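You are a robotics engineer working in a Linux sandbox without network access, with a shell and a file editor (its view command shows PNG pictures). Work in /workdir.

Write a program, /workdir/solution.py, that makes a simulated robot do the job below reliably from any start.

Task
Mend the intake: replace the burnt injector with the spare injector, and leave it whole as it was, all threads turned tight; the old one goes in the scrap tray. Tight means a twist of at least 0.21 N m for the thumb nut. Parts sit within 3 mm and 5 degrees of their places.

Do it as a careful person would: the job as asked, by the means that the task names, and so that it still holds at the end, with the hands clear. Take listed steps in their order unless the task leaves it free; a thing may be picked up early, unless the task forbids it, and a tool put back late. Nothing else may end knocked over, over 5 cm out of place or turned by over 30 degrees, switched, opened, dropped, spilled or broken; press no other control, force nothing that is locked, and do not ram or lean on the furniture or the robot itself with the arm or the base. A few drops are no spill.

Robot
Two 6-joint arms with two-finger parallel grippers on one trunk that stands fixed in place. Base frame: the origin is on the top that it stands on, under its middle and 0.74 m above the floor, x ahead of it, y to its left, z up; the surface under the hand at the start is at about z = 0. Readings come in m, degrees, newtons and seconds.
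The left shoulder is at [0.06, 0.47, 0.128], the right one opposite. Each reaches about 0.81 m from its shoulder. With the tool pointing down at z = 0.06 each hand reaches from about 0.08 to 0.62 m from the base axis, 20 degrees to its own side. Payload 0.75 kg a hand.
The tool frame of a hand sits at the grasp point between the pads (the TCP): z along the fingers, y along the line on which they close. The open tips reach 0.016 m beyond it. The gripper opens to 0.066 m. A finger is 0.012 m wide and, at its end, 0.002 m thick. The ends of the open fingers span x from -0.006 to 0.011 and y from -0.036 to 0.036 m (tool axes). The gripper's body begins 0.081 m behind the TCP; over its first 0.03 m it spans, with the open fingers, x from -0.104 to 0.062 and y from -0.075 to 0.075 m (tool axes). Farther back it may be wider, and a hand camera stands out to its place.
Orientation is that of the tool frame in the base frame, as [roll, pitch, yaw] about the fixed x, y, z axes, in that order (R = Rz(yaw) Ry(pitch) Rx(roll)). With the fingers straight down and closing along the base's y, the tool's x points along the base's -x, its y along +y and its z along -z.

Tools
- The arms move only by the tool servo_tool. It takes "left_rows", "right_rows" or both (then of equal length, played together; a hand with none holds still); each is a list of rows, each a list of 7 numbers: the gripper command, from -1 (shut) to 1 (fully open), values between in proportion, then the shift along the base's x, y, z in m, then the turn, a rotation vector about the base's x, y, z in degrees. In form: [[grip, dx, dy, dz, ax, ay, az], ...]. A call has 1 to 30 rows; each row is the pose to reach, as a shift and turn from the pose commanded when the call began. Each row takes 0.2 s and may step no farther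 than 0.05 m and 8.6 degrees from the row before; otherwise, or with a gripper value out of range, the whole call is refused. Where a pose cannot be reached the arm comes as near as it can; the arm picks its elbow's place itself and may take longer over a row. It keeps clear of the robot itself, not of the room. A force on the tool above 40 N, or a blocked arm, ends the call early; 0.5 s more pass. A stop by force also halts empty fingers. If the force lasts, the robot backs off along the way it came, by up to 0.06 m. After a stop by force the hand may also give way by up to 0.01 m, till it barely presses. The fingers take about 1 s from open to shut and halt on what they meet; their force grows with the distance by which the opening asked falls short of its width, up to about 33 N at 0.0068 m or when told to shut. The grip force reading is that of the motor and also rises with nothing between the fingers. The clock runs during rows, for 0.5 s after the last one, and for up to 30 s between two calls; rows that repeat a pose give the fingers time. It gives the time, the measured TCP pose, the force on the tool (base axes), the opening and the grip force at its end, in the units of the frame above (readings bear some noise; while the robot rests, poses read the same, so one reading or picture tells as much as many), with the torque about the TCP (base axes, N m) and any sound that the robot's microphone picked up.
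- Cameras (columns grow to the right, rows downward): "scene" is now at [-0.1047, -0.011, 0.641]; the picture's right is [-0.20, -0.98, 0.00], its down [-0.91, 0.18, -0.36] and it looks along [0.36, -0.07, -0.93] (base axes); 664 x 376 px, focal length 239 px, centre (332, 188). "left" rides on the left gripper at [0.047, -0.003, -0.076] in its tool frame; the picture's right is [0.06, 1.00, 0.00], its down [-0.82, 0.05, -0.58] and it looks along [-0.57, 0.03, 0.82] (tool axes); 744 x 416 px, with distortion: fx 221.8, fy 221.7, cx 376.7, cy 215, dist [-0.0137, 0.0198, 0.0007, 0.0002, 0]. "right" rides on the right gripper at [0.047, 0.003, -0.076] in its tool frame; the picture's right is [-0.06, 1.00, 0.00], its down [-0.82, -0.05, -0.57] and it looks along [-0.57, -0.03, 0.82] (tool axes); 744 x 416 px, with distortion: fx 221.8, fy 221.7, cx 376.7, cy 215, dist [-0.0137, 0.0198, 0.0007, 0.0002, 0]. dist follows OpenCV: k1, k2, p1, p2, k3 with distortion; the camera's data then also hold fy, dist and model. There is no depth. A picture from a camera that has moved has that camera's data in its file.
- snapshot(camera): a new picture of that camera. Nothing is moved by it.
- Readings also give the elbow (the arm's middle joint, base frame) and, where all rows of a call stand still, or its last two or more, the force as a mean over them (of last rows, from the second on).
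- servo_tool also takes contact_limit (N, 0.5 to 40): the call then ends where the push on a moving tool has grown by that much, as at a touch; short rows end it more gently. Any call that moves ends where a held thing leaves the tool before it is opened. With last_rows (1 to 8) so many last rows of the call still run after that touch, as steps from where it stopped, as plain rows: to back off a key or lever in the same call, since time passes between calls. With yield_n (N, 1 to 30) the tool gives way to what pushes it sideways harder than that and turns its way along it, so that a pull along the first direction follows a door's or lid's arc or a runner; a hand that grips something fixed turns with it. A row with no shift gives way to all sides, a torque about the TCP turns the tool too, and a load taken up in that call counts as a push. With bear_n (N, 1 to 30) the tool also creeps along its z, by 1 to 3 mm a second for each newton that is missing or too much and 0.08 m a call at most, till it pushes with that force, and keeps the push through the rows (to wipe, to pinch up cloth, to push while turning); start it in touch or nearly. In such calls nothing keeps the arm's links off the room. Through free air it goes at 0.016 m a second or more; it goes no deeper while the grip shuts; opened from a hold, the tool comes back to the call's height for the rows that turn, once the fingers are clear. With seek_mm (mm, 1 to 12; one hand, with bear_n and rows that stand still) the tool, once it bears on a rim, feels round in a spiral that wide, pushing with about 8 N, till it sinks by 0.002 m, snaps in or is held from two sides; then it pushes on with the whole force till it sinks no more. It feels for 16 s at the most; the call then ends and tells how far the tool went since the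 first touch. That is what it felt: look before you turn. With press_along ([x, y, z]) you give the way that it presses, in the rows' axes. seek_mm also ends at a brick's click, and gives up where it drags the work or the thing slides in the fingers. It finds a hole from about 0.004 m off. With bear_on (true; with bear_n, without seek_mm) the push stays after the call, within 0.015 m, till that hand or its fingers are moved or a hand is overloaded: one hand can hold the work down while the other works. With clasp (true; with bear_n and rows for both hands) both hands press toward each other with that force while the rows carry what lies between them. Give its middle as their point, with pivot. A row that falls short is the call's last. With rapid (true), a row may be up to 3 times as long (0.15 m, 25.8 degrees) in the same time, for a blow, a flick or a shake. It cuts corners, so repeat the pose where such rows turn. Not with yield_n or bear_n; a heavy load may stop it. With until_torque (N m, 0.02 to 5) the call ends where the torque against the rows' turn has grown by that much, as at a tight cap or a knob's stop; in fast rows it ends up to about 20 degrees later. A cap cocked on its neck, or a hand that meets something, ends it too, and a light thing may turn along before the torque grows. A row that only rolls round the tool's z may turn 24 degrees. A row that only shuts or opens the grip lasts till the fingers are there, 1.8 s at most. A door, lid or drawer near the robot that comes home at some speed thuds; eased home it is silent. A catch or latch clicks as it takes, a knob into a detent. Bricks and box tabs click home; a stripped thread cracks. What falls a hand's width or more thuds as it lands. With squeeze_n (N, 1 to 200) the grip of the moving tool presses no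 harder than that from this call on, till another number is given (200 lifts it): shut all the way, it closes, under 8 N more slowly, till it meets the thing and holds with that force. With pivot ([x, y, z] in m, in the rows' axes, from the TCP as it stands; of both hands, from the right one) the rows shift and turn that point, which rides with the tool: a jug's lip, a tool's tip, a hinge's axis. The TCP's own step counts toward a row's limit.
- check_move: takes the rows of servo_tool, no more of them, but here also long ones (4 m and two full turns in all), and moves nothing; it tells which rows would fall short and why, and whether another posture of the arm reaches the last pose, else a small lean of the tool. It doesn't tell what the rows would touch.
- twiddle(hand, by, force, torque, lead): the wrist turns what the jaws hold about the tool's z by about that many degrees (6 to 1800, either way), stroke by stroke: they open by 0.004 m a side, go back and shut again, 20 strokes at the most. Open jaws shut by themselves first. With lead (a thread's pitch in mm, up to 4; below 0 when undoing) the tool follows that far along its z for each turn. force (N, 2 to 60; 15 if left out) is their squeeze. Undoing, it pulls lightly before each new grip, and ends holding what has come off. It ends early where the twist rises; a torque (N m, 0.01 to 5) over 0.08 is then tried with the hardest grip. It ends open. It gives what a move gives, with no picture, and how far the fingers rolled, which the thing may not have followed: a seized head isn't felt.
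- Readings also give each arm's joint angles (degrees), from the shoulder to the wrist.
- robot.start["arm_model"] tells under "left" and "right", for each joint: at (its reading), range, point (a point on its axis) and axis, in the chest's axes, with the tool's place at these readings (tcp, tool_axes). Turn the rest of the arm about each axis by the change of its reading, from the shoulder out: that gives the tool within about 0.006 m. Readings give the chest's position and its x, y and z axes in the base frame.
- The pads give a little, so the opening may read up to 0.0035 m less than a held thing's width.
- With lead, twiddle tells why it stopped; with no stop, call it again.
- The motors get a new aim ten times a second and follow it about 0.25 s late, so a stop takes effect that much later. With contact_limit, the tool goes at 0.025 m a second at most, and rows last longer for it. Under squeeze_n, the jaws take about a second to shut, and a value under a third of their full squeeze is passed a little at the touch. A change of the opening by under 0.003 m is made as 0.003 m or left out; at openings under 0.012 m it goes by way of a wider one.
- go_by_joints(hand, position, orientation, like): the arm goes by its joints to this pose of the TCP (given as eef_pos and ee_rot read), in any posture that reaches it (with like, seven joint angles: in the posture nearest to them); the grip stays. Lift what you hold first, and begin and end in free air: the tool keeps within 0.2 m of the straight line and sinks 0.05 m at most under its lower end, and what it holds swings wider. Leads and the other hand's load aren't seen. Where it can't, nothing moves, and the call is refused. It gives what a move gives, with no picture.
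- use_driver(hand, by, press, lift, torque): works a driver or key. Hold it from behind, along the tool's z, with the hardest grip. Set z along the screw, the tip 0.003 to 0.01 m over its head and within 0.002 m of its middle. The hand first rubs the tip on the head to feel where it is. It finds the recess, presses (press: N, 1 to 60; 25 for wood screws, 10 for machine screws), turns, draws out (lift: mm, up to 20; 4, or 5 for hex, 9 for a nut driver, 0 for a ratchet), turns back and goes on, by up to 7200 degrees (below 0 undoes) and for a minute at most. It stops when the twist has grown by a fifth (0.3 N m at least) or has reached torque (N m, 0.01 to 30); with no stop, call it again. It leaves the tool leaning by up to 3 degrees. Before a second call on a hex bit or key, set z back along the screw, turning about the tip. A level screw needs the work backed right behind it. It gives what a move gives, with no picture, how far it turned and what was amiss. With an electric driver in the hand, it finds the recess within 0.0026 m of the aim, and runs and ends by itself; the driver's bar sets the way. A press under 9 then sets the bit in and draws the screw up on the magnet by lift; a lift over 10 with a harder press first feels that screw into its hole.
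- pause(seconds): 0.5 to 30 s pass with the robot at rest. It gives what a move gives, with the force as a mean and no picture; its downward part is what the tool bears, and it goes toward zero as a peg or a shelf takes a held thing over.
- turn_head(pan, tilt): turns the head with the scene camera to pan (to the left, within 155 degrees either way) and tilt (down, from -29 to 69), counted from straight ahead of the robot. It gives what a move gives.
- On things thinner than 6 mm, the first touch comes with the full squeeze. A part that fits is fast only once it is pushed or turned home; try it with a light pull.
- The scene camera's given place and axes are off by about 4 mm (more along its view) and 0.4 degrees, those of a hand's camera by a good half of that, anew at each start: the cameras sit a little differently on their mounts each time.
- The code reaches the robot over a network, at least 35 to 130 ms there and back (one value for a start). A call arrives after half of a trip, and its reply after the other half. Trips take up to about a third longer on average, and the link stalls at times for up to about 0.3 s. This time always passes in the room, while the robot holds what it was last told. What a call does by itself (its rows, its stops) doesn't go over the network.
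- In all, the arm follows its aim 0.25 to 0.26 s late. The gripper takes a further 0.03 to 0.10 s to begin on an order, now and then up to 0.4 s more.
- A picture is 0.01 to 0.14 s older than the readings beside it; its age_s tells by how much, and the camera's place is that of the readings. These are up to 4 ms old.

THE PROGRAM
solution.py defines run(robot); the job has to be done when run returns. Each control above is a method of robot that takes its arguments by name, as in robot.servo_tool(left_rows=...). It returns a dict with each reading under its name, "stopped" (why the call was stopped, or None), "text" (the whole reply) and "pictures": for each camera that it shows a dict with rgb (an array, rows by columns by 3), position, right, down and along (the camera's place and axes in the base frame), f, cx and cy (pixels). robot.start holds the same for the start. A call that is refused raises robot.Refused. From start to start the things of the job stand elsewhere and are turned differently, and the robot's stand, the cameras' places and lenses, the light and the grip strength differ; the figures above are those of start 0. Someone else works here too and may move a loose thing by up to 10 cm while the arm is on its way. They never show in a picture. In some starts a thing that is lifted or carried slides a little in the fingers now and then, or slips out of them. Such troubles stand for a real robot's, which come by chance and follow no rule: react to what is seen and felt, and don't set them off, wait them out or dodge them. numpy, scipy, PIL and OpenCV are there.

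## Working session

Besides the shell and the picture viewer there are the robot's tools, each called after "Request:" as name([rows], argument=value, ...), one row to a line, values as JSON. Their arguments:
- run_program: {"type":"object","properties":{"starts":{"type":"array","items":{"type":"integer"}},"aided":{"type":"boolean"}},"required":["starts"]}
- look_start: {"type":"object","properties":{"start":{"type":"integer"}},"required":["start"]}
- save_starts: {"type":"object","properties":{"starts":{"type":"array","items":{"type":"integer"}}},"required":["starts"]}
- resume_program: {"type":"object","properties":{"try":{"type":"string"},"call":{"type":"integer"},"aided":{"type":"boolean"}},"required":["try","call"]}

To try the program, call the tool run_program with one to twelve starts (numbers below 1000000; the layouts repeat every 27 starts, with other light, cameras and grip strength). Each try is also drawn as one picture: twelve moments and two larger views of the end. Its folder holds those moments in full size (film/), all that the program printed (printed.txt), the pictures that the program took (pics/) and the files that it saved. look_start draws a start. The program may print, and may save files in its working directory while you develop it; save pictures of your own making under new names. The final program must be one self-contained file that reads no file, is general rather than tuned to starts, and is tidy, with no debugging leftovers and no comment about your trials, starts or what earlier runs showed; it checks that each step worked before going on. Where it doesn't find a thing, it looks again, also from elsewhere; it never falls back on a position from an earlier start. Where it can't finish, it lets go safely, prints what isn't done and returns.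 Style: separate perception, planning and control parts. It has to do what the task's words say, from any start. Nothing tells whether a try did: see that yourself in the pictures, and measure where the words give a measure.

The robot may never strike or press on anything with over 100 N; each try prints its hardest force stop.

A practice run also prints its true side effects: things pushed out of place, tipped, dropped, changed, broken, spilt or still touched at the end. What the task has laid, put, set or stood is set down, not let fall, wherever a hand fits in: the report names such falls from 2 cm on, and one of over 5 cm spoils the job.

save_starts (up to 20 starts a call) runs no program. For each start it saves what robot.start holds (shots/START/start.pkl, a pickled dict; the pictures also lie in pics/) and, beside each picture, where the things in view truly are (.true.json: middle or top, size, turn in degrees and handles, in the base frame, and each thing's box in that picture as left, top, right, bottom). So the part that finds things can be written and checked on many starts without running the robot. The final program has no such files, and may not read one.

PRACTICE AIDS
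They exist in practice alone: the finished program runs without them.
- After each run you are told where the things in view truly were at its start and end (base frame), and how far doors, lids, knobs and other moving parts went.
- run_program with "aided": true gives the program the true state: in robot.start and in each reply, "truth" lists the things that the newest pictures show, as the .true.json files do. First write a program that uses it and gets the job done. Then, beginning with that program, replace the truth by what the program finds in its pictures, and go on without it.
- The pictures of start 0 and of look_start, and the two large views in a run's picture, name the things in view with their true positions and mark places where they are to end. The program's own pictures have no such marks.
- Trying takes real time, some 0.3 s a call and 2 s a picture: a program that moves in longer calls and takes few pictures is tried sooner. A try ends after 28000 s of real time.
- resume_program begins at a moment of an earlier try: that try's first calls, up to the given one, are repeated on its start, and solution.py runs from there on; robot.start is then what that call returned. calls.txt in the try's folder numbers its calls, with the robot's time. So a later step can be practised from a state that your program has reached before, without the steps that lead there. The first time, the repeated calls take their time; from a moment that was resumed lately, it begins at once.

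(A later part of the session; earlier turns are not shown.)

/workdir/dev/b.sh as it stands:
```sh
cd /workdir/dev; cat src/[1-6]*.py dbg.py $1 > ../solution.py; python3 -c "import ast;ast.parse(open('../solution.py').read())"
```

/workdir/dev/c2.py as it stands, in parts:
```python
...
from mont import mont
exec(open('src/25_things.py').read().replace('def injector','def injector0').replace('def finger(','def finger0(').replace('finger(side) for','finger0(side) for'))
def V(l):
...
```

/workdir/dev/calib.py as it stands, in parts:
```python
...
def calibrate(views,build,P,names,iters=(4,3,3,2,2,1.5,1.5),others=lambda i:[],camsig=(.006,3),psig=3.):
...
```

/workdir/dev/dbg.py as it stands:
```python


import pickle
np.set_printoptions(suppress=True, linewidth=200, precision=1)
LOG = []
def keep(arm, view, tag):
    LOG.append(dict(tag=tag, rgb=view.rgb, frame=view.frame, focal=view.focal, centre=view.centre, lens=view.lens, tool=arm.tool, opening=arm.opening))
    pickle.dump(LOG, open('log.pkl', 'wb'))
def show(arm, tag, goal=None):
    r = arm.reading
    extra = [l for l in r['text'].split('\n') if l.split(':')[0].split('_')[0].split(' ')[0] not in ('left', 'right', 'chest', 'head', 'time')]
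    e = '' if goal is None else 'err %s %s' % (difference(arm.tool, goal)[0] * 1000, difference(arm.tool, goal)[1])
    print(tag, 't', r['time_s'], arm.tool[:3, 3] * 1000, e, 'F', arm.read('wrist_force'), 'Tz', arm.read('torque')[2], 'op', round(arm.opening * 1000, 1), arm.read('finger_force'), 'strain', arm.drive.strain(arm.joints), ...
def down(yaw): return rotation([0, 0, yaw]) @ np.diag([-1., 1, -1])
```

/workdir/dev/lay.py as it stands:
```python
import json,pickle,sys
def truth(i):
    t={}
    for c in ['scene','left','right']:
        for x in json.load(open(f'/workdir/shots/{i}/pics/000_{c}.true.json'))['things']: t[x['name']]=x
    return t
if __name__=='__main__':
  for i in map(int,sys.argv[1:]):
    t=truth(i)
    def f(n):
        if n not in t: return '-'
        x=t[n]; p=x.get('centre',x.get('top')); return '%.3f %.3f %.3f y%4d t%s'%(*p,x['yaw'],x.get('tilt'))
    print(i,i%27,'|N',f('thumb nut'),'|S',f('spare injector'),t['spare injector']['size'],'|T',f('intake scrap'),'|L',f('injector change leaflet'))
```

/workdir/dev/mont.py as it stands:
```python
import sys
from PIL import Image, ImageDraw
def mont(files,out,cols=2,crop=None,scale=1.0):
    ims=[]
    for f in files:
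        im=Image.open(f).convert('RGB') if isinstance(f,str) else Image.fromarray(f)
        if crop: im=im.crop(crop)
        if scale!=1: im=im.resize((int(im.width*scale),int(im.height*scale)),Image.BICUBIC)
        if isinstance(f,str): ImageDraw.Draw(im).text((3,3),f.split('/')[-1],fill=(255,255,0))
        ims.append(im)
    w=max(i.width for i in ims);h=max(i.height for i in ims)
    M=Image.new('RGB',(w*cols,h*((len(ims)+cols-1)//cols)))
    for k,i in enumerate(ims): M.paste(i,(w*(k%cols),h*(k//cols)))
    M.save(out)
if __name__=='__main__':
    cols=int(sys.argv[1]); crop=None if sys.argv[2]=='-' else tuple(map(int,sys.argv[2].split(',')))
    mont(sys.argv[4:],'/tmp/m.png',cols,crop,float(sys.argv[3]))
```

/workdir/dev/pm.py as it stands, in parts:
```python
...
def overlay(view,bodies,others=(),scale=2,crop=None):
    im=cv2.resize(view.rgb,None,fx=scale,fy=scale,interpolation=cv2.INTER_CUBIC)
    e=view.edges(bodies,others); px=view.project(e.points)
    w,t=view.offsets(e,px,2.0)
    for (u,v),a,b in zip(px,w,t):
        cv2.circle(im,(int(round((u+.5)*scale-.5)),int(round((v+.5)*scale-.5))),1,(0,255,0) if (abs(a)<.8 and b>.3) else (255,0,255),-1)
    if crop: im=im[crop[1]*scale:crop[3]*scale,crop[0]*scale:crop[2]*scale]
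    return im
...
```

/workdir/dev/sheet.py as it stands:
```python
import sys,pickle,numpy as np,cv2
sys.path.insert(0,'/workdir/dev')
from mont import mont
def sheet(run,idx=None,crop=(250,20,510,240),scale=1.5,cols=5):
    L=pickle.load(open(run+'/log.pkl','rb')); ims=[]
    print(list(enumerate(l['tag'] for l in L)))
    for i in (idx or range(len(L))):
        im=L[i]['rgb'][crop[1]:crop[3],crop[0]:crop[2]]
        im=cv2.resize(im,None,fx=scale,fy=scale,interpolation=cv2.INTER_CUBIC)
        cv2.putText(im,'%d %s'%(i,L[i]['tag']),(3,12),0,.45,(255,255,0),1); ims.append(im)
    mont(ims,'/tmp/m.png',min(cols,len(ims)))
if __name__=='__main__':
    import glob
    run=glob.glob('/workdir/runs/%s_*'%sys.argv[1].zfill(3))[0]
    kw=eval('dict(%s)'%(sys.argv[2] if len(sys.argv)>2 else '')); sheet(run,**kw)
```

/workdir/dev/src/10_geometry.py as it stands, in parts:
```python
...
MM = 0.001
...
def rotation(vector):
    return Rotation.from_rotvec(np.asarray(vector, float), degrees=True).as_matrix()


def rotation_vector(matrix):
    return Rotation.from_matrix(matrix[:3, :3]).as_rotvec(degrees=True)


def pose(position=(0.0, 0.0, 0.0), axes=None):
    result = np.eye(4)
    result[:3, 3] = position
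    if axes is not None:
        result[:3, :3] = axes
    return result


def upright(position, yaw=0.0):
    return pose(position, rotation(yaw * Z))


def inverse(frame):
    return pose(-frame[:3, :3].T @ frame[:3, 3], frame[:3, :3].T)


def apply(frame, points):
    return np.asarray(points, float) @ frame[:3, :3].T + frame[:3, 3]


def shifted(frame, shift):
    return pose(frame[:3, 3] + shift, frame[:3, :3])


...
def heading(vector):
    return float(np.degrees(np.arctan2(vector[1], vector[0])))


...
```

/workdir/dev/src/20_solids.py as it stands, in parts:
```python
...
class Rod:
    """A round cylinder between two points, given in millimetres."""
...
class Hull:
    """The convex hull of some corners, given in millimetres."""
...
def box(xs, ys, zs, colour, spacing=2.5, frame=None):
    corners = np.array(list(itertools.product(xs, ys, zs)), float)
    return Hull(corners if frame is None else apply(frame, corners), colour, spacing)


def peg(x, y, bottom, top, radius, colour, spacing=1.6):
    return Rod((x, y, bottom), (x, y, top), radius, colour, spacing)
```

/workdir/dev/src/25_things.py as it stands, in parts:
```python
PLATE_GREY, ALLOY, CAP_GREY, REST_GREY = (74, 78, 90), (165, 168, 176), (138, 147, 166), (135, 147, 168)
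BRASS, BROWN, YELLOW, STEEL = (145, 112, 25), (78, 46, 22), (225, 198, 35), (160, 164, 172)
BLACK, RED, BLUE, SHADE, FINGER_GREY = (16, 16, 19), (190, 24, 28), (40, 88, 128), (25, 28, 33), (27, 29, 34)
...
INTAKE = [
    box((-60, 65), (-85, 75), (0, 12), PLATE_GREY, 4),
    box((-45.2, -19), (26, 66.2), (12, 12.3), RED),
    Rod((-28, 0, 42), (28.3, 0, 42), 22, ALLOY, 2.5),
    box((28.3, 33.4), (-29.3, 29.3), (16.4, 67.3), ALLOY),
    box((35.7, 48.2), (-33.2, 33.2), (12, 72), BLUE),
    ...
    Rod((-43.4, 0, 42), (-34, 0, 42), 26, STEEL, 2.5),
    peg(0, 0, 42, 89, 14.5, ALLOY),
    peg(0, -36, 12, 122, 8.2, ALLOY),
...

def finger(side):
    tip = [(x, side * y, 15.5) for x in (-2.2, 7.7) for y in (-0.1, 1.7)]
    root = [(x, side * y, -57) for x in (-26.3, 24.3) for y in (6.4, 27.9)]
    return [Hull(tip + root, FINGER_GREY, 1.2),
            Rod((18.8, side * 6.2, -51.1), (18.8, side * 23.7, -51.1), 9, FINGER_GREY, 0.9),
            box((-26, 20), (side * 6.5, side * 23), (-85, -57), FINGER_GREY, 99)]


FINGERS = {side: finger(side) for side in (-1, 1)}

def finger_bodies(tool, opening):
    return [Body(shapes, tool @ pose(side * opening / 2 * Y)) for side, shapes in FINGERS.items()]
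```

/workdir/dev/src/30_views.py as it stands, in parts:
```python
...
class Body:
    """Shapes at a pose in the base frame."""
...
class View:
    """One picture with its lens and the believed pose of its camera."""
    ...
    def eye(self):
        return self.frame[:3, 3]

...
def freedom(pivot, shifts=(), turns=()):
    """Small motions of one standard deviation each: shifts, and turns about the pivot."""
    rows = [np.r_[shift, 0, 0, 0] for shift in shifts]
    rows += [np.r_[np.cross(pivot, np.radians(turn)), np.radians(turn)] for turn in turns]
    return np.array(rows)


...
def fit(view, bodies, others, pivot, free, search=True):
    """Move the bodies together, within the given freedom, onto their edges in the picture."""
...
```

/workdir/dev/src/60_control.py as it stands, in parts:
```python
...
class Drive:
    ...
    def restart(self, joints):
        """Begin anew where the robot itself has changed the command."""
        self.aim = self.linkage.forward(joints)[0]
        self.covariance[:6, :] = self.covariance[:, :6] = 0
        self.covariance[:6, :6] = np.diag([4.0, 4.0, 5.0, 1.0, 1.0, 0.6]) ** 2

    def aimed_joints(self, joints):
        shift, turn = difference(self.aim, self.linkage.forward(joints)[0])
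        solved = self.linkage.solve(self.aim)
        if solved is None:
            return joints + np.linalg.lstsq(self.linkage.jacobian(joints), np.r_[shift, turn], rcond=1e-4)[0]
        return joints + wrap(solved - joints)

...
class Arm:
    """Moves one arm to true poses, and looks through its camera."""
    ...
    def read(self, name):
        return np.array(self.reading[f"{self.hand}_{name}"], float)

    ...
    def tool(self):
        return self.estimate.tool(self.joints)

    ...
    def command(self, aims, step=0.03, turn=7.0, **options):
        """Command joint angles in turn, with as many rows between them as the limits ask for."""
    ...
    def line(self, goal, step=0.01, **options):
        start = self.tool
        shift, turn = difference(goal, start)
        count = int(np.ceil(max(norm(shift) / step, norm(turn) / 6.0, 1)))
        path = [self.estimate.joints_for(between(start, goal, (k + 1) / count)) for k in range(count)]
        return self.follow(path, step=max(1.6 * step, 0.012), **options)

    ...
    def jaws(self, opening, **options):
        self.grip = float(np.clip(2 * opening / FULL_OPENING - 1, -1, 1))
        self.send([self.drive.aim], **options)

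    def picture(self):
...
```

View /tmp/m.png

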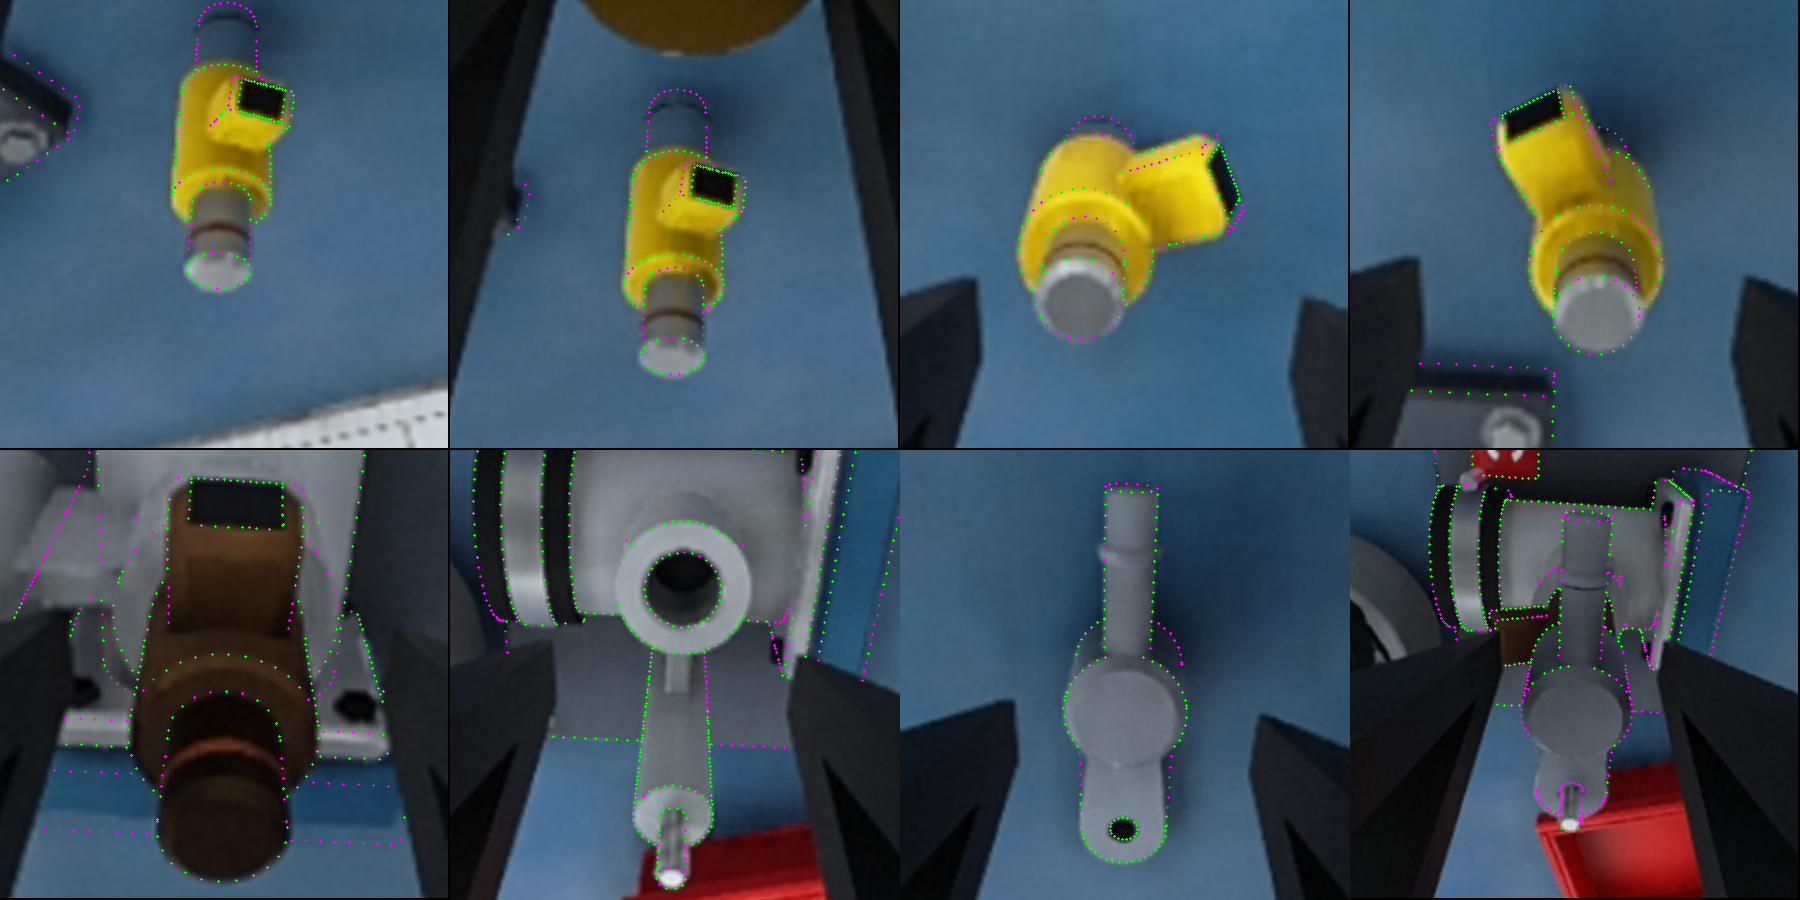

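```bash
cd /workdir/dev; cat > z2.py <<'E'
import pickle,cv2,numpy as np,sys
from mont import mont
ims=[]
for i in map(int,sys.argv[1:]):
    s=pickle.load(open(f'/workdir/shots/{i}/start.pkl','rb')); im=s['pictures']['scene']['rgb'].copy(); cv2.putText(im,str(i),(3,14),0,.5,(255,255,0),1); ims.append(im)
mont(ims,'/tmp/m.png',3)
E
python3 z2.py 3 5 10 13 14 23 6 16 8 30 32 37
```

```text
(no output)
```

View /tmp/m.png

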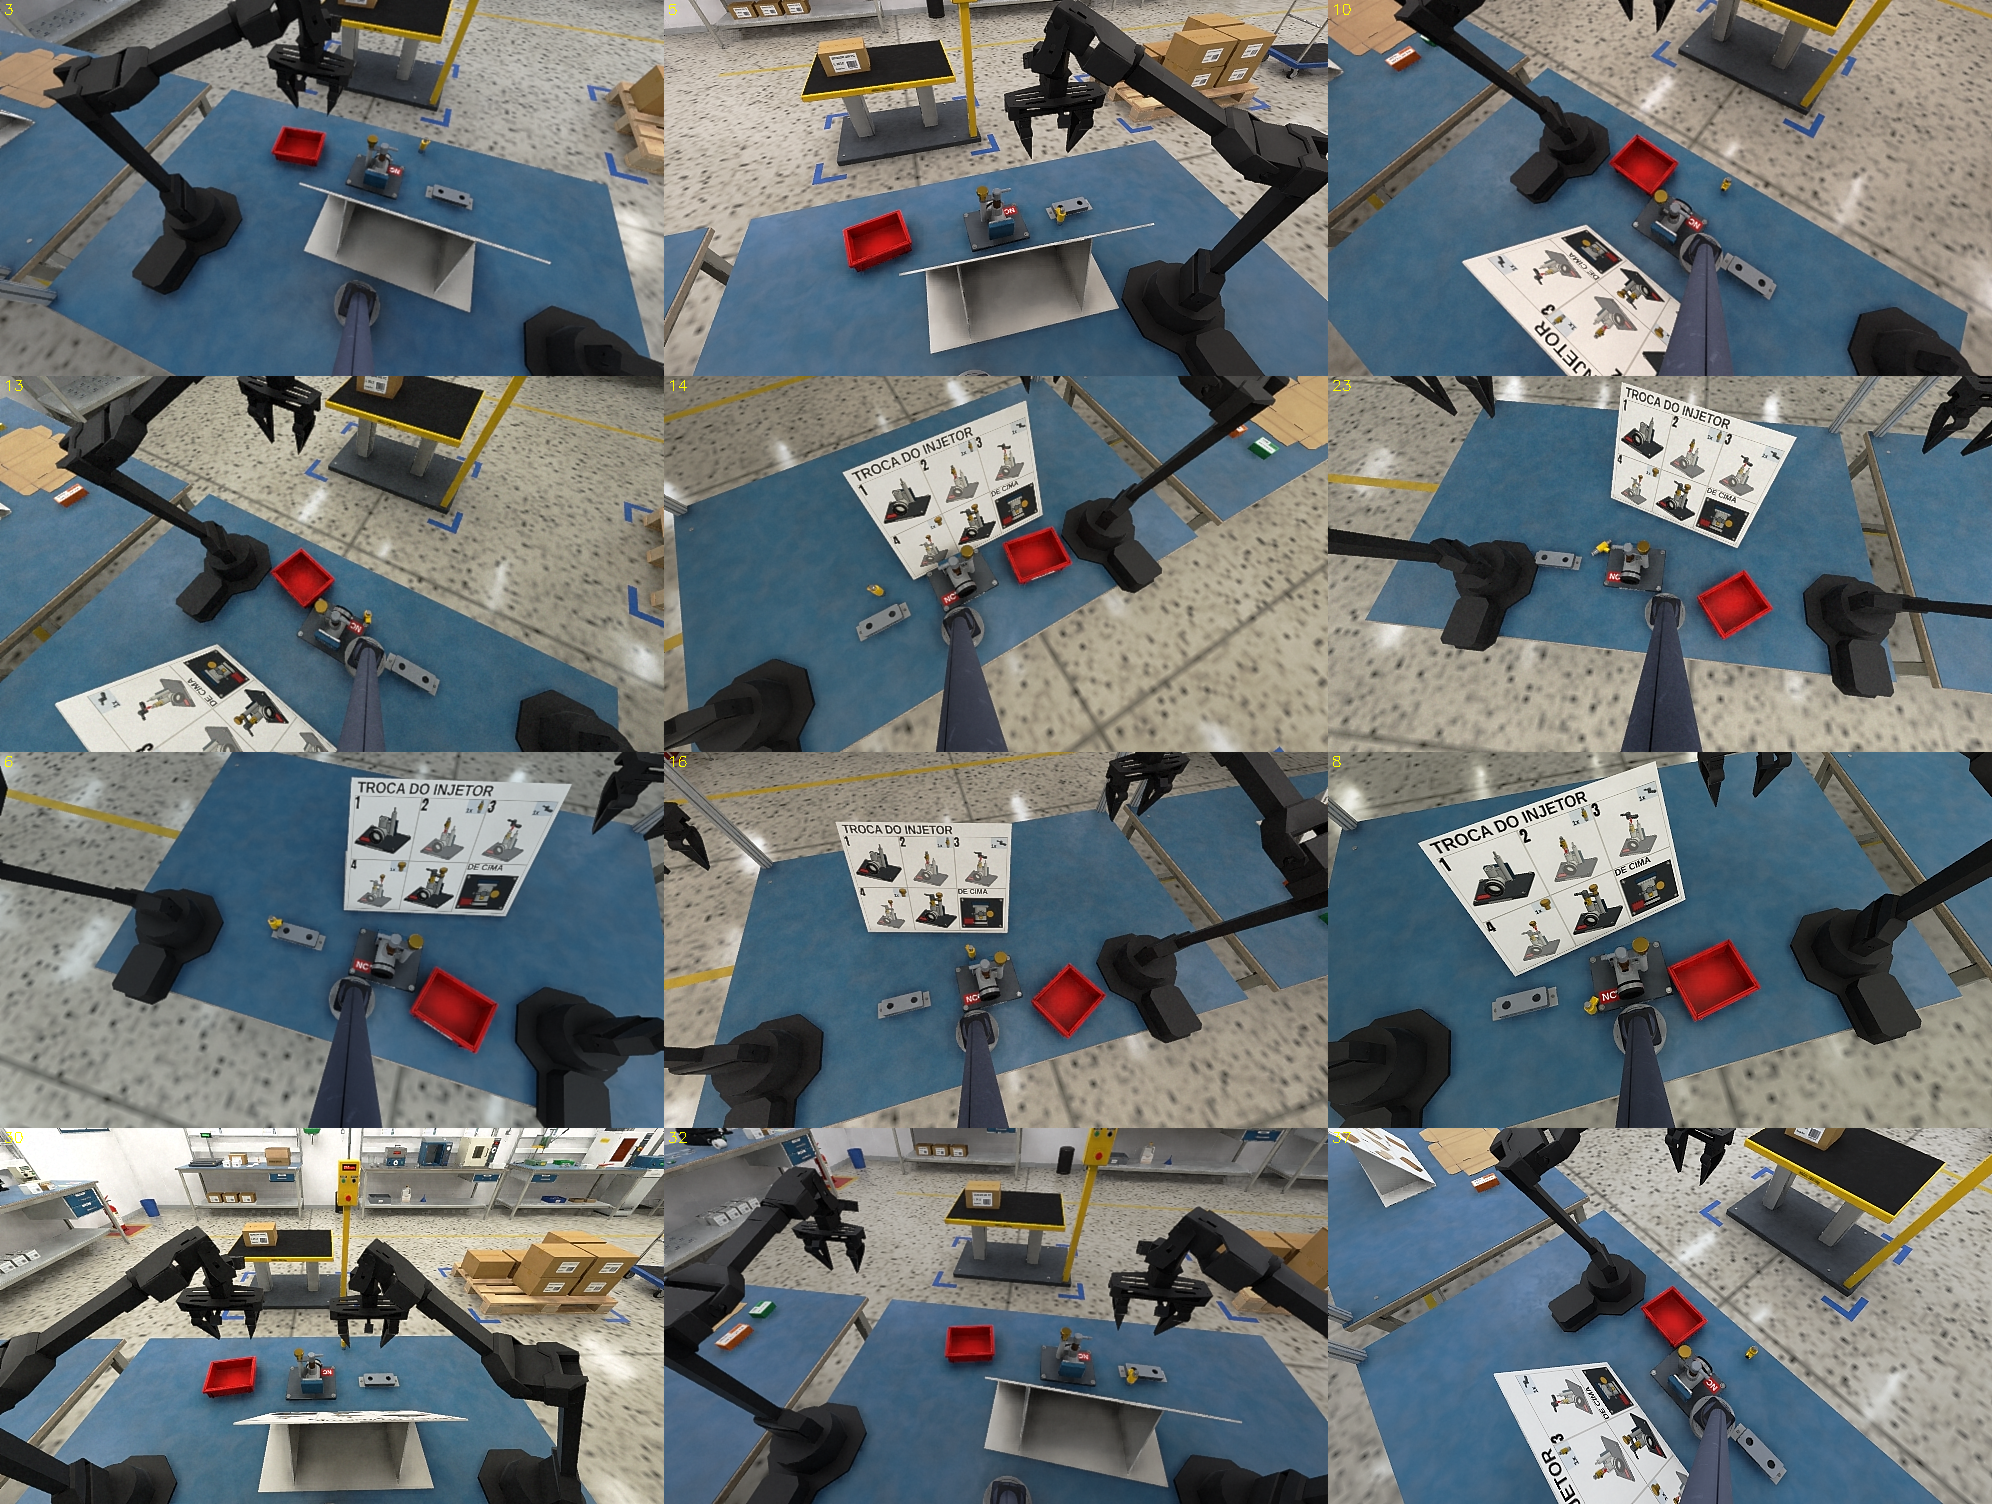

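```bash
cd /workdir/dev; python3 - <<'E'
s=open('src/25_things.py').read()
a=s.index("    peg(0, 0, 42, 89, 14.5, ALLOY),"); b=s.index("def finger(side)")
s=s[:a]+'''    peg(0, 0, 42, 88, 14.6, ALLOY),
    peg(0, 0, 88, 88.1, 8.2, SHADE),
    peg(0, -36, 12, 122, 8.1, ALLOY),
    peg(0, -36, 122, 140, 2.7, STEEL, 1.0),
    box((-20, 20), (169.6, 270.5), (0, 19.8), REST_GREY),
    box((-20, 20), (154.2, 285.8), (0, 3), STEEL),
    peg(0, 190, 19.8, 19.9, 8.4, SHADE),
    peg(0, 250, 19.8, 19.9, 8.4, SHADE),
]
NUT = [peg(0, 0, 0, 20.9, 7.5, BRASS), peg(0, 0, 20.9, 30.8, 14, BRASS)]
CAP = [peg(0, 0, 0, 22.7, 11, CAP_GREY), Rod((0, 0, 17.9), (0, 35.8, 17.9), 4.1, CAP_GREY),
       box((-9.6, 9.6), (-36, 0), (1, 7), CAP_GREY, 1.6), peg(0, -36, 1, 7, 9.6, CAP_GREY),
       peg(0, -36, 7, 7.1, 3.1, SHADE, 1.0)]


def injector(plastic, metal):
    plug = pose((0, 0, 35.3), rotation(22.6 * Y))
    return [peg(0, 0, 23, 51.8, 9.8, plastic), peg(0, 0, 1, 23, 7, 0.55 * np.array(metal)),
            peg(0, 0, 51.8, 67.2, 5.8, metal), box((-23.5, 0), (-6.4, 6.4), (-4, 4), plastic, 1.2, plug),
            box((-24, -23.5), (-4.4, 4.4), (-3.2, 3.2), BLACK, 1.2, plug)]


BURNT, SPARE = injector(BROWN, (52, 36, 22)), injector(YELLOW, STEEL)


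'''+s[b:]
open('src/25_things.py','w').write(s)
E
tail -4 ../runs/013_start4/calls.txt
cat > e9.py <<'E'
def run(robot):
    st=pickle.load(open('/workdir/shots/4/start.pkl','rb')); robot.start=dict(robot.start); robot.start['arm_model']=st['arm_model']
    F=pose((.12,.05,0)); a=Arm(robot,'left',F[:3,3]); a.drive.restart(a.joints); a.grip=2*.036/.066-1
    intake=Body(INTAKE,F); nut=Body(NUT,F@pose((0,.19,.004))); cap=Body(CAP,pose((.0408,.247,0))); sp=Body(SPARE,upright((.1912,.1718,0),-63))
    a.picture()
    def at(p,yaw): return F@pose(p,down(yaw))
    def look(L,tag): v=a.look(L); keep(a,v,tag); return v
    def tr(n): return [(t['centre'],t['yaw'],t['tilt']) for t in a.reading.get('truth',[]) if n in t['name']]
    def roll(by,turn=7,**o):
        q=a.drive.aimed_joints(a.joints); n=int(np.ceil(abs(by)/turn)); return a.command([q+[0,0,0,0,0,by*(k+1)/n] for k in range(n)],**o)
    def settle(g): a.settle(g,.8*MM,.6,3)
    def lower(g,n,step=.003,lim=.002,name=''):
        for k in range(n):
            g=shifted(g,-step*Z); a.line(g,.1,free=False); show(a,'in',g); print(tr(name)) if name else 0
            if a.tool[2,3]-g[2,3]>lim: break
        a.line(shifted(a.tool,.0002*Z),free=False); show(a,'unload')
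    def place(v,b,name):
        p=apply(b.frame,[0,0,.02]); m=fit(v,[b],[intake,*finger_bodies(a.tool,a.opening)],p,freedom(p,[4*MM*X,4*MM*Y,.5*MM*Z],[8*Z])); b.frame=m.motion@b.frame; print('fit',name,m.share,b.frame[:3,3]*1000,heading(b.frame[:,0]))
    def inhand(v):
        T=a.tool; b=Body(a.held.shapes,T@a.held.frame); p=apply(T,[.0027,0,.011]); x,y,z=T[:3,:3].T
        m=fit(v,[b],[intake,*finger_bodies(T,a.opening)],p,freedom(p,[1.5*MM*x,.3*MM*y,1.5*MM*z],[.5*x,3*y,3*z])); a.held.frame=inverse(T)@m.motion@b.frame
        w=T@a.held.frame; print('inhand',round(m.share,2),m.amounts,w[:3,3]*1000,rotation_vector(w))
    r=robot.go_by_joints(hand='left',position=[.12,.09,.22],orientation=[180,0,180]); a.reading=r; print(r['text'])
    a.drive.aim=pose((.12,.09,.22),down(0)); a.drive.covariance[:6,:6]=np.eye(6)*.02**2; show(a,'gbj')
    look([intake],'h'); a.line(at((0,.05,.2),-90),.03); look([intake],'h')
    G=pose((.0027,0,.057),down(0))
    g=sp.frame@G; a.line(shifted(g,.1*Z),.03); a.line(shifted(g,.04*Z),.02); place(look([intake],'sp'),sp,'spare')
    g=sp.frame@G; settle(shifted(g,.03*Z)); a.line(g,.006); settle(g); place(look([intake],'sp'),sp,'spare'); a.jaws(0); show(a,'shut',g); print(tr('spare'))
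    a.held=Body(SPARE,inverse(a.tool)@sp.frame); a.line(shifted(a.tool,.04*Z)); inhand(look([intake],'held')); print(tr('spare'))
    a.line(shifted(a.tool,.07*Z),.02)
    def over(p): return F@pose(p)@inverse(a.held.frame)
    a.line(over((0,0,.115)),.02); inhand(look([intake],'over')); a.line(over((0,0,.092))); inhand(look([intake],'over')); g=over((0,0,.092)); settle(g); print(tr('spare'))
    lower(g,11,name='spare'); a.jaws(.03); a.held=None; print(tr('spare')); a.line(shifted(a.tool,.04*Z)); sp.frame=F@pose((0,0,.066)); place(look([intake],'seated'),sp,'spare'); print(tr('spare'))
    a.line(shifted(a.tool,.03*Z)); a.jaws(.04)
    G=pose((0,.0027,.022),down(-90)); g=cap.frame@G
    a.line(shifted(g,.17*Z),.03); a.line(shifted(g,.04*Z),.02); place(look([intake],'cap'),cap,'cap'); g=cap.frame@G; settle(shifted(g,.025*Z)); a.line(g,.006); settle(g); a.jaws(0); show(a,'shut',g)
    a.held=Body(CAP,inverse(a.tool)@cap.frame); a.line(shifted(a.tool,.04*Z)); inhand(look([intake],'held')); print(tr('cap'))
    a.line(shifted(a.tool,.13*Z),.02); a.line(over((0,0,.16)),.02); inhand(look([intake,sp],'over')); a.line(over((0,0,.142))); inhand(look([intake,sp],'over')); g=over((0,0,.142)); settle(g); print(tr('cap'))
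    lower(g,9,name='cap'); a.jaws(.034); a.held=None; a.line(shifted(a.tool,.04*Z)); cap.frame=F@pose((0,0,.121)); place(look([intake,sp],'seated'),cap,'cap'); print(tr('cap'),tr('spare'))
    a.jaws(.044); G=pose((0,.0027,.034),down(-90)); g=nut.frame@G
    a.line(shifted(g,.15*Z),.03); a.line(shifted(g,.04*Z),.02); place(look([intake],'nut'),nut,'nut'); g=nut.frame@pose((0,0,.034),down(-90)); g[:3,:3]=down(-90); a.line(g,.006); settle(g); a.jaws(0); show(a,'shut',g)
    a.held=Body(NUT,inverse(a.tool)@upright(nut.frame[:3,3])); a.line(shifted(a.tool,.04*Z)); inhand(look([intake],'held')); print(tr('nut'))
    def overn(z): return F@upright((0,-.036,z),150)@inverse(a.held.frame)
    a.line(shifted(a.tool,.12*Z),.02); a.line(overn(.16),.02); inhand(look([intake,sp,cap],'over')); a.line(overn(.143)); inhand(look([intake,sp,cap],'over')); g=overn(.143); settle(g); print(tr('nut'),a.joints)
    lower(g,6,.002,name='nut')
    a.line(shifted(a.tool,-.002*Z),free=False)
    roll(-270,20); show(a,'turned'); print(tr('nut'))
    z=a.tool[2,3]; a.line(shifted(a.tool,.004*Z),free=False); show(a,'pull'); print(a.tool[2,3]-z,tr('nut')); a.line(shifted(a.tool,-.0005*Z),free=False)
    a.jaws(.038); a.held=None; print(tr('nut'))
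E
sh b.sh e9.py
```

```text
166 226.9 s snapshot
167 231.1 s servo_tool
168 232.2 s servo_tool
169 232.3 s snapshot
```

Request:
resume_program(try="013_start4", call=168, aided=true)

```text
start 4: the program ran to its end; ended at 345 s after 92 calls; force stops 0; side effects: none; picture: runs/014_start4/film.png
truly, at the start (base frame, m): spare injector middle [0.188, 0.178, 0.034], turned -153.0 degrees; fuel cap middle [0.12, 0.045, 0.133], turned -90.0 degrees; thumb nut middle [0.12, 0.014, 0.143], turned -90.0 degrees; burnt injector middle [0.113, 0.05, 0.1], turned -90.0 degrees; intake scrap top [0.179, -0.149, 0.004], turned -74.0 degrees; injector change leaflet middle [0.43, 0.01, 0.133], turned -106.0 degrees
truly, at the end (base frame, m): spare injector middle [0.113, 0.05, 0.1], turned -90.0 degrees; fuel cap middle [0.079, 0.309, 0.012], turned -95.0 degrees; thumb nut middle [0.12, 0.014, 0.149], turned -154.0 degrees; burnt injector middle [0.114, 0.304, 0.038], turned -127.0 degrees; intake scrap top [0.179, -0.149, 0.004], turned -74.0 degrees; scrap tray middle [0.179, -0.149, 0.023], turned -74.0 degrees; injector change leaflet middle [0.43, 0.01, 0.133], turned -106.0 degrees
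0.  -0.3  0. ]
fit nut 0.7963823629206073 [119.9 240.5   4. ] -0.00046993018280928455
  settle 0 [-0.2 -0.8  1. ] [-0.3  0.2 -0.1]
shut t 316.4 [120.  239.4  38.9] err [ 0.1 -1.2  0.9] [-0.5  0.1  0.1] F [-0.1  0.6  0. ] Tz 0.01 op 26.8 33.3 strain [-0.1 -0.3 -0.2 -0.1  0.2  0.1]  
look 0.64 643 [ 0.1  0.8 -0.7] [ 0.1 -0.1  0. ]
inhand 0.77 [ 0.2  0.4 -0.1  0.   0.1 -0.1] [119.9 241.8  44.2] [0.4 0.3 0.2]
[([0.12, 0.24, 0.061], -33.0, 0)]
look 0.58 444 [ 0.2 -1.1 -0.2] [-0.3  0.2  0.1]
inhand 0.63 [-0.1 -0.1  0.1 -0.  -0.   0. ] [118.6  11.9 155.4] [  0.9   0.5 149.8]
look 0.56 449 [-0.2 -0.6  0.3] [-0.1  0.1  0.1]
inhand 0.63 [-0.  -0.2  0.   0.1 -0.   0. ] [121.2  13.4 140.9] [  0.1  -0.6 150.1]
  settle 0 [-1.2  0.9  2.1] [-0.4  0.  -0.1]
  settle 1 [ 0.5 -0.   4.1] [-0.5 -0.3 -0.1]
  settle 2 [ 0.4  1.8 -1.5] [ 0.3 -0.1  0. ]
[([0.12, 0.014, 0.157], 117.0, 1)] [ 84.2  21.7  70.7  -3.9  88.1 142.8]
in t 332.7 [120.6  15.3 175.9] err [ 0.1  0.1 -0.2] [ 0.1 -0.1 -0. ] F [ 0.3 -8.2  0.5] Tz 0.02 op 26.8 32.9 strain [-0.1 -0.8  0.5  0.1 -0.2 -0.2]  
[([0.12, 0.014, 0.156], 117.0, 1)]
in t 333.4 [120.5  15.6 173.6] err [-0.   0.5 -0.4] [ 0.1 -0.1 -0.1] F [ 0.4 -8.7  0.7] Tz 0.0 op 26.8 32.6 strain [-0.3 -0.7  0.4  0.2 -0.2 -0.3]  
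[([0.12, 0.014, 0.154], 117.0, 1)]
in t 334.2 [120.5  15.5 170.9] err [-0.   0.4 -1.1] [ 0.3  0.1 -0.1] F [-0.6 -1.5  0.9] Tz -0.06 op 26.8 33.1 strain [-0.2  0.6  0.5  0.1 -0.3  0.3]  
[([0.12, 0.014, 0.151], 117.0, 1)]
in t 335.1 [120.9  15.7 169.4] err [ 0.4  0.6 -0.7] [ 0.2 -0.   0.1] F [ 0.6 -9.   1.2] Tz -0.05 op 26.8 32.8 strain [-0.1 -0.8  0.5  0.1 -0.3  0.3]  
[([0.12, 0.014, 0.149], 117.0, 0)]
in t 335.9 [120.9  15.7 169.3] err [0.4 0.6 1.3] [ 0.1 -0.1  0.1] F [ 0.6 -9.5  2. ] Tz 0.03 op 26.8 33.1 strain [ 0.1 -0.7  0.7  0.2 -0.5  0.1]  
[([0.12, 0.014, 0.149], 117.0, 0)]
in t 336.6 [120.9  15.8 169.3] err [0.4 0.7 3.3] [-0.1 -0.1  0.1] F [ 0.1 -1.6 10.9] Tz 0.08 op 26.8 33.2 strain [ 0.2  1.   0.7  0.1 -0.5 -0.2]  
[([0.12, 0.014, 0.149], 117.0, 0)]
unload t 337.4 [121.   15.7 169.3]  F [0.  0.8 3.2] Tz 0.12 op 26.8 33.3 strain [ 0.2  0.5  0.3  0.2 -0.3 -0.2]  
turned t 342.1 [118.   14.9 167.9]  F [-0.4 -0.4  6.7] Tz 0.07 op 26.8 33.2 strain [-0.1  0.8  0.6  0.1 -0.1 -0.7]  
[([0.12, 0.014, 0.149], -153.0, 0)]
pull t 343.0 [118.   14.9 168. ]  F [ -0.6   4.7 -14.4] Tz -0.1 op 26.8 32.6 strain [-0.1 -0.3 -1.1  0.1  0.8 -0.1]  
1.2350576771236188e-05 [([0.12, 0.014, 0.149], -154.0, 0)]
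[([0.12, 0.014, 0.149], -154.0, 0)]
```

```bash
cd /workdir; grep -v "^  settle" runs/014_start4/printed.txt | cut -c1-170 | awk '/fit nut/{exit}1' | grep -v "^right_\|^chest\|^head" | awk 'NR<28 || NR>46' | head -64; python3 dev/sheet.py 14 'idx=[4,6,7,8,9,10,12],scale=.7,crop=(100,0,644,416),cols=4'
```

```text
time_s: 236.0
left_eef_pos: [0.1212, 0.093, 0.2123]
left_ee_rot: [178.9, -0.2, -180.0]
left_wrist_force: [0.7, 4.9, -2.9]
left_torque: [-0.07, 0.03, -0.1]
left_opening: 0.0359
left_finger_force: 0.1
left_joint angles: [80.8, 5.1, 0.0, 86.7, 0.1, 89.3, 80.7]
left_elbow: [0.0741, 0.3851, 0.4219]
gbj t 236.0 [121.2  93.  212.3]  F [ 0.7  4.9 -2.9] Tz -0.1 op 35.9 0.1 strain [ 0.3 -0.2 -1.2 -0.   0.3  0.3]  
look 0.7 856 [-1.6  5.8  3.7] [0.2 3.1 1.2]
look 0.76 610 [ 1.   1.2 -0.1] [ 0.1 -0.1  0.2]
look 0.61 201 [0.4 0.5 0. ] [-0.1 -0.1  0.1]
fit spare 0.7602787266886505 [191.8 172.8   0.1] -62.34317718177399
look 0.59 138 [ 0.6  0.3 -1. ] [0.1 0.1 0.1]
fit spare 0.6262037353694205 [191.8 173.7  -0. ] -62.29628350294041
shut t 249.1 [193.1 170.5  54.6] err [ 0.   0.1 -2.4] [ 0.2  0.5 -0. ] F [-1.4  1.5  4.4] Tz 0.05 op 18.1 33.0 strain [-0.2  0.4  0.3 -0.1 -0.1  0.1]  
[([0.188, 0.178, 0.034], -153.0, 0)]
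look 0.63 232 [-0.1  0.1  0.3] [-0.2 -0.  -0. ]
inhand 0.51 [-0.3 -0.7  0.1 -0.3 -0.2 -0.1] [192.  174.7  39.3] [  0.1  -0.5 -62.3]
[([0.188, 0.18, 0.074], -153.0, 1)]
look 0.67 811 [-1.2 -0.3 -0. ] [ 0.1  0.2 -0. ]
inhand 0.56 [-0.  -0.3 -0.2 -0.1 -0.1  0.1] [116.6  51.2 113.1] [ 0.4  0.1 -0.7]
look 0.66 849 [-0.4 -0.6 -0.1] [ 0.  -0.   0.1]
inhand 0.55 [ 0.1 -0.1 -0.2 -0.1 -0.1  0. ] [120.   48.5  91.4] [ 0.3 -0.2  0.1]
[([0.114, 0.05, 0.124], -90.0, 0)]
in t 262.4 [124.   49.9 143. ] err [ 0.8 -0.2 -0.2] [-0.1 -0.2  0.3] F [ 0.4 -1.3  1.3] Tz 0.07 op 18.1 32.9 strain [ 0.2  0.7  0.5  0.3 -0.  -0.5]  
look 0.62 981 [-0.1 -0.1  0. ] [-0.1  0.  -0. ]
fit spare 0.652410541875682 [119.7  50.6  66. ] 0.5158120392305552
[([0.113, 0.05, 0.1], -90.0, 1)]
look 0.64 495 [0.5 0.7 1.7] [0.4 0.2 0. ]
fit cap 0.8025379644706502 [ 43.3 252.4   0.2] -0.3066931077805056
shut t 285.9 [ 44.  255.8  21.2] err [ 0.7  0.7 -1. ] [ 0.2 -0.1 -0.1] F [-0.2 -0.2  1.1] Tz -0.01 op 0.0 25.8 strain [ 0.3  0.4  0.4 -0.1 -0.3  0.3]  
look 0.54 313 [-0.2  0.2  0. ] [ 0.1  0.3 -0. ]
inhand 0.03 [ 0.2 -0.   0.2  0.   0.3  0.3] [ 43.2 253.4  40.6] [ 1.   0.1 -1.3]
[([0.079, 0.309, 0.012], -95.0, 0)]
look 0.63 509 [ 0.7  1.  -0.3] [-0.1 -0.1 -0.1]
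inhand 0.15 [-0.3 -0.  -0.2 -0.  -0.2 -0.1] [119.7  50.  156.7] [-0.7 -0.3  0.1]
look 0.61 524 [ 0.1 -0.4  0.8] [-0.2 -0.  -0.1]
inhand 0.28 [-0.2  0.2  0.4  0.   1.4  0.1] [120.1  49.6 140.3] [ 4.   0.1 -0.1]
[([0.079, 0.309, 0.012], -95.0, 0)]
in t 299.3 [120.4  54.3 160.6] err [-0.3 -0.5 -0.2] [-0.2 -0.1 -0. ] F [ 0.4 -0.5  0.8] Tz 0.05 op 0.0 25.1 strain [ 0.1  0.7  0.4  0.2  0.2 -0.3]  
[([0.079, 0.309, 0.012], -95.0, 0)]
in t 300.0 [120.4  55.1 157.2] err [-0.3  0.4 -0.6] [-0.  -0.1  0. ] F [-0.9 -1.8  1.9] Tz 0.08 op 0.0 25.5 strain [-0.3  0.7  0.3  0.3  0.1 -0.3]  
[([0.079, 0.309, 0.012], -95.0, 0)]
in t 300.8 [120.4  54.5 154.3] err [-0.2 -0.2 -0.5] [-0.  -0.1 -0.1] F [ 0.4 -0.7  1.9] Tz 0.05 op 0.0 25.2 strain [-0.3  0.6  0.5  0.3  0.  -0.3]  
[([0.079, 0.309, 0.012], -95.0, 0)]
in t 301.6 [120.8  54.1 151.8] err [ 0.1 -0.6  0. ] [-0.1 -0.2 -0. ] F [ 0.5 -0.6  6.7] Tz 0.01 op 0.0 25.5 strain [-0.3  0.6  0.6  0.3  0.  -0.2]  
[([0.079, 0.309, 0.012], -95.0, 0)]
in t 302.3 [121.   53.6 151.9] err [ 0.4 -1.1  3.1] [-0.4 -0.2 -0. ] F [ 0.4 -1.5 11.1] Tz 0.08 op 0.0 25.0 strain [-0.3  0.8  0.8  0.2 -0.2 -0.2]  
[([0.079, 0.309, 0.012], -95.0, 0)]
unload t 303.1 [121.1  53.3 152. ]  F [-0.6  1.4  1.5] Tz 0.04 op 0.0 24.9 strain [-0.2  0.5  0.2  0.  -0.  -0.1]  
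look 0.64 712 [ 0.   0.4 -0.4] [-0.1 -0.1  0. ]
fit cap 0.20468580734949746 [124.6  52.4 120.9] -3.498856123251006
[([0.079, 0.309, 0.012], -95.0, 0)] [([0.113, 0.05, 0.1], -90.0, 0)]
look 0.61 766 [0.5 0.2 0.2] [ 0.  -0.3  0. ]
[(0, 'h'), (1, 'h'), (2, 'sp'), (3, 'sp'), (4, 'held'), (5, 'over'), (6, 'over'), (7, 'seated'), (8, 'cap'), (9, 'held'), (10, 'over'), (11, 'over'), (12, 'seated'), (13, 'nut'), (14, 'held'), (15, 'over'), (16, 'over')]
```

View /tmp/m.png

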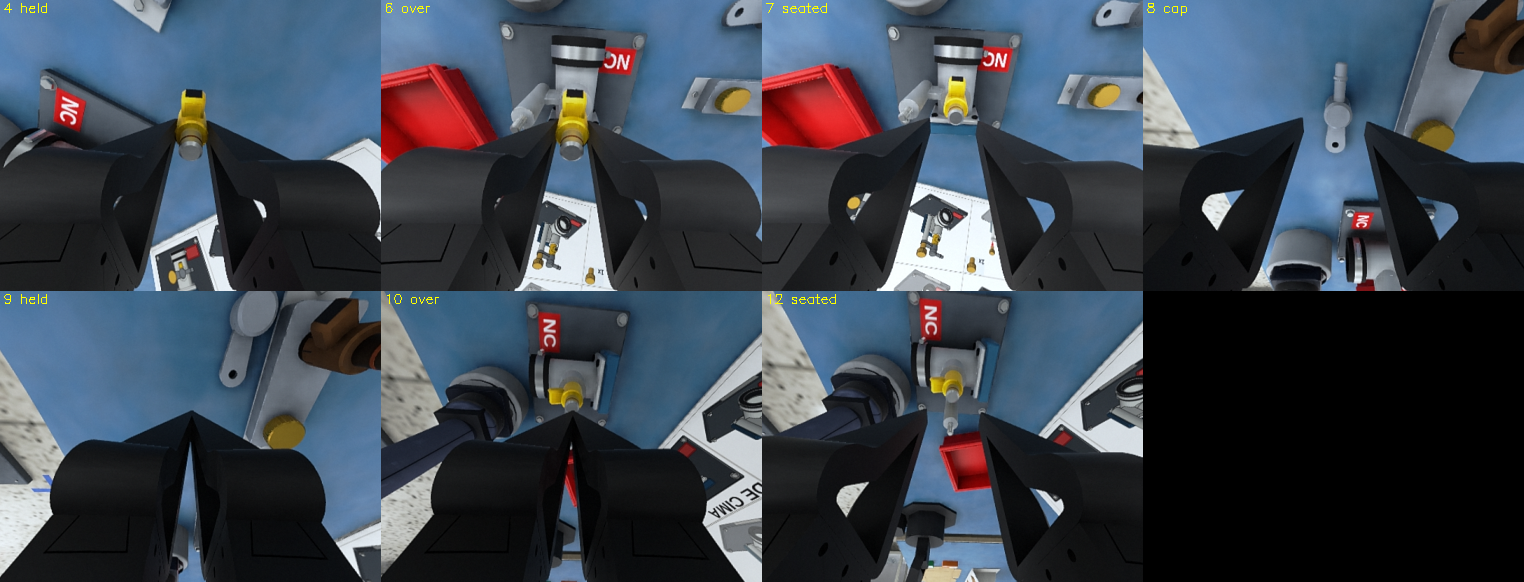

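```bash
cd /workdir/dev; grep -v "^  settle" ../runs/014_start4/printed.txt | cut -c1-150 | sed -n '38,62p' | grep -v "^\[" ; cat > c3.py <<'E'
from calib import *
from mont import mont
from lay import truth
exec(open('src/25_things.py').read().replace('def finger(','def finger0(').replace('finger(side) for','finger0(side) for'))
PAPER=(215,213,208); TR=(170,18,18)
P=dict(ta=75,tb=60,tc=67,td=52,th=45,tl=38,ia=66,ib=51,lf=-96.5,lt=37,lh=265,lw=210,lb=96.5,bw=210,bf=-90)
def tray(p):
    s=[Hull([(x*a,y*b,z) for x in(-1,1) for y in(-1,1) for a,b,z in((p.tc,p.td,0),(p.tc+.1,p.td+.1,p.tl))],TR,3),box((-p.ta,p.ta),(-p.tb,p.tb),(p.tl,p.th),TR,3)]
    return s
def leaf(p):
    return [Hull([(x*p.lw,y+d,z) for x in(-1,1) for d in(0,2) for y,z in((p.lf,0),(p.lt,p.lh))],PAPER,6),box((-p.bw,p.bw),(p.bf,p.lb),(0,2),PAPER,6)]
items=[];views=[]
for i in (3,5,10,14,23,6,16,8,30,32,4,1,2,9):
    s=pickle.load(open(f'/workdir/shots/{i}/start.pkl','rb')); t=truth(i); views.append(View(s['pictures']['scene'])); items.append(t)
def build(p,i):
    t=items[i]; n=t['thumb nut']; F=upright([*n['centre'][:2],0],n['yaw']+90)@pose((0,.036,0)); T=t['intake scrap']; L=t['injector change leaflet']
    return [Body(INTAKE,F),Body(NUT,F@pose((0,-.036,.128))),Body(CAP,F@pose((0,0,.121))),Body(tray(p),upright([*T['top'][:2],0],T['yaw'])),Body(leaf(p),upright([*L['centre'][:2],0],L['yaw']))]
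for i,v in enumerate(views):
    m=fit(v,build(NS(**P),i),[],v.eye,freedom(v.eye,np.eye(3)*.004,np.eye(3)*.4)); v.frame=inverse(m.motion)@v.frame
P=calibrate(views,build,P,'ta tb tc td tl lf lt lh lw lb bw'.split(),iters=(4,3,2,2,1.5),camsig=(.002,.3),psig=10)
mont([overlay(views[i],build(NS(**P),i),[],2,(170,40,520,376)) for i in (1,3,8)],'/tmp/m.png',3)
E
python3 c3.py | tail -2
```

```text
in t 262.4 [124.   49.9 143. ] err [ 0.8 -0.2 -0.2] [-0.1 -0.2  0.3] F [ 0.4 -1.3  1.3] Tz 0.07 op 18.1 32.9 strain [ 0.2  0.7  0.5  0.3 -0.  -0.5]  
in t 263.2 [124.   50.3 139.3] err [ 0.8  0.2 -0.9] [ 0.1 -0.2  0.3] F [-0.7  1.7  0.3] Tz 0.06 op 18.1 32.8 strain [ 0.2  0.6  0.5  0.3 -0.1 -0.6]  
in t 263.9 [124.1  49.8 137.6] err [ 0.8 -0.2  0.4] [ 0.  -0.1  0.3] F [ 0.  -0.4  1.2] Tz 0.07 op 18.1 33.4 strain [ 0.3  0.6  0.7  0.2 -0.3 -0.5]  
in t 264.8 [123.7  49.7 134.9] err [ 0.5 -0.3  0.7] [ 0.1 -0.1  0.4] F [ 0.  -0.5  1.9] Tz 0.05 op 18.1 32.7 strain [ 0.2  0.6  0.8  0.2 -0.5 -0.6]  
in t 265.6 [123.7  49.7 131.4] err [ 0.5 -0.4  0.2] [ 0.2 -0.1  0.3] F [1.3 0.1 2.6] Tz 0.04 op 18.1 32.6 strain [ 0.2  0.5  0.9  0.2 -0.5 -0.5]  
in t 266.3 [123.5  49.8 129.3] err [ 0.2 -0.3  1.1] [ 0.  -0.1  0. ] F [ 0.9 -6.6 -0.6] Tz 0.01 op 18.1 33.1 strain [ 0.2 -0.7  0.7  0.2 -0.4 -0.3]  
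in t 267.1 [123.5  49.9 124.5] err [ 0.2 -0.1 -0.6] [ 0.2  0.1 -0.3] F [ 0.  -0.1  0.9] Tz 0.01 op 18.1 33.1 strain [ 0.1  0.5  0.7  0.  -0.3  0.1]  
in t 267.9 [123.5  49.8 122.2] err [ 0.3 -0.2  0. ] [ 0.1 -0.  -0.2] F [ 0.6 -6.8  1. ] Tz -0.03 op 18.1 32.9 strain [ 0.2 -0.7  0.7 -0.1 -0.3  0.4]  
in t 268.6 [123.6  49.7 121.2] err [ 0.4 -0.3  2. ] [-0.1 -0.  -0.2] F [ 1.  -4.1  4.6] Tz -0.07 op 18.1 32.6 strain [ 0.2 -0.1  0.8 -0.  -0.4  0.5]  
unload t 269.6 [123.6  50.1 121.2]  F [ 0.4 -2.3  0. ] Tz -0.03 op 18.1 33.6 strain [ 0.2 -0.2  0.2  0.  -0.1  0.2]  
look 0.62 981 [-0.1 -0.1  0. ] [-0.1  0.  -0. ]
fit spare 0.652410541875682 [119.7  50.6  66. ] 0.5158120392305552
look 0.64 495 [0.5 0.7 1.7] [0.4 0.2 0. ]
fit cap 0.8025379644706502 [ 43.3 252.4   0.2] -0.3066931077805056Traceback (most recent call last):
  File "/workdir/dev/c3.py", line 19, in <module>
    m=fit(v,build(NS(**P),i),[],v.eye,freedom(v.eye,np.eye(3)*.004,np.eye(3)*.4)); v.frame=inverse(m.motion)@v.frame
            ~~~~~^^^^^^^^^^^
  File "/workdir/dev/c3.py", line 16, in build
    t=items[i]; n=t['thumb nut']; F=upright([*n['centre'][:2],0],n['yaw']+90)@pose((0,.036,0)); T=t['intake scrap']; L=t['injector change leaflet']
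                                                                                                                       ~^^^^^^^^^^^^^^^^^^^^^^^^^^^
KeyError: 'injector change leaflet'
```

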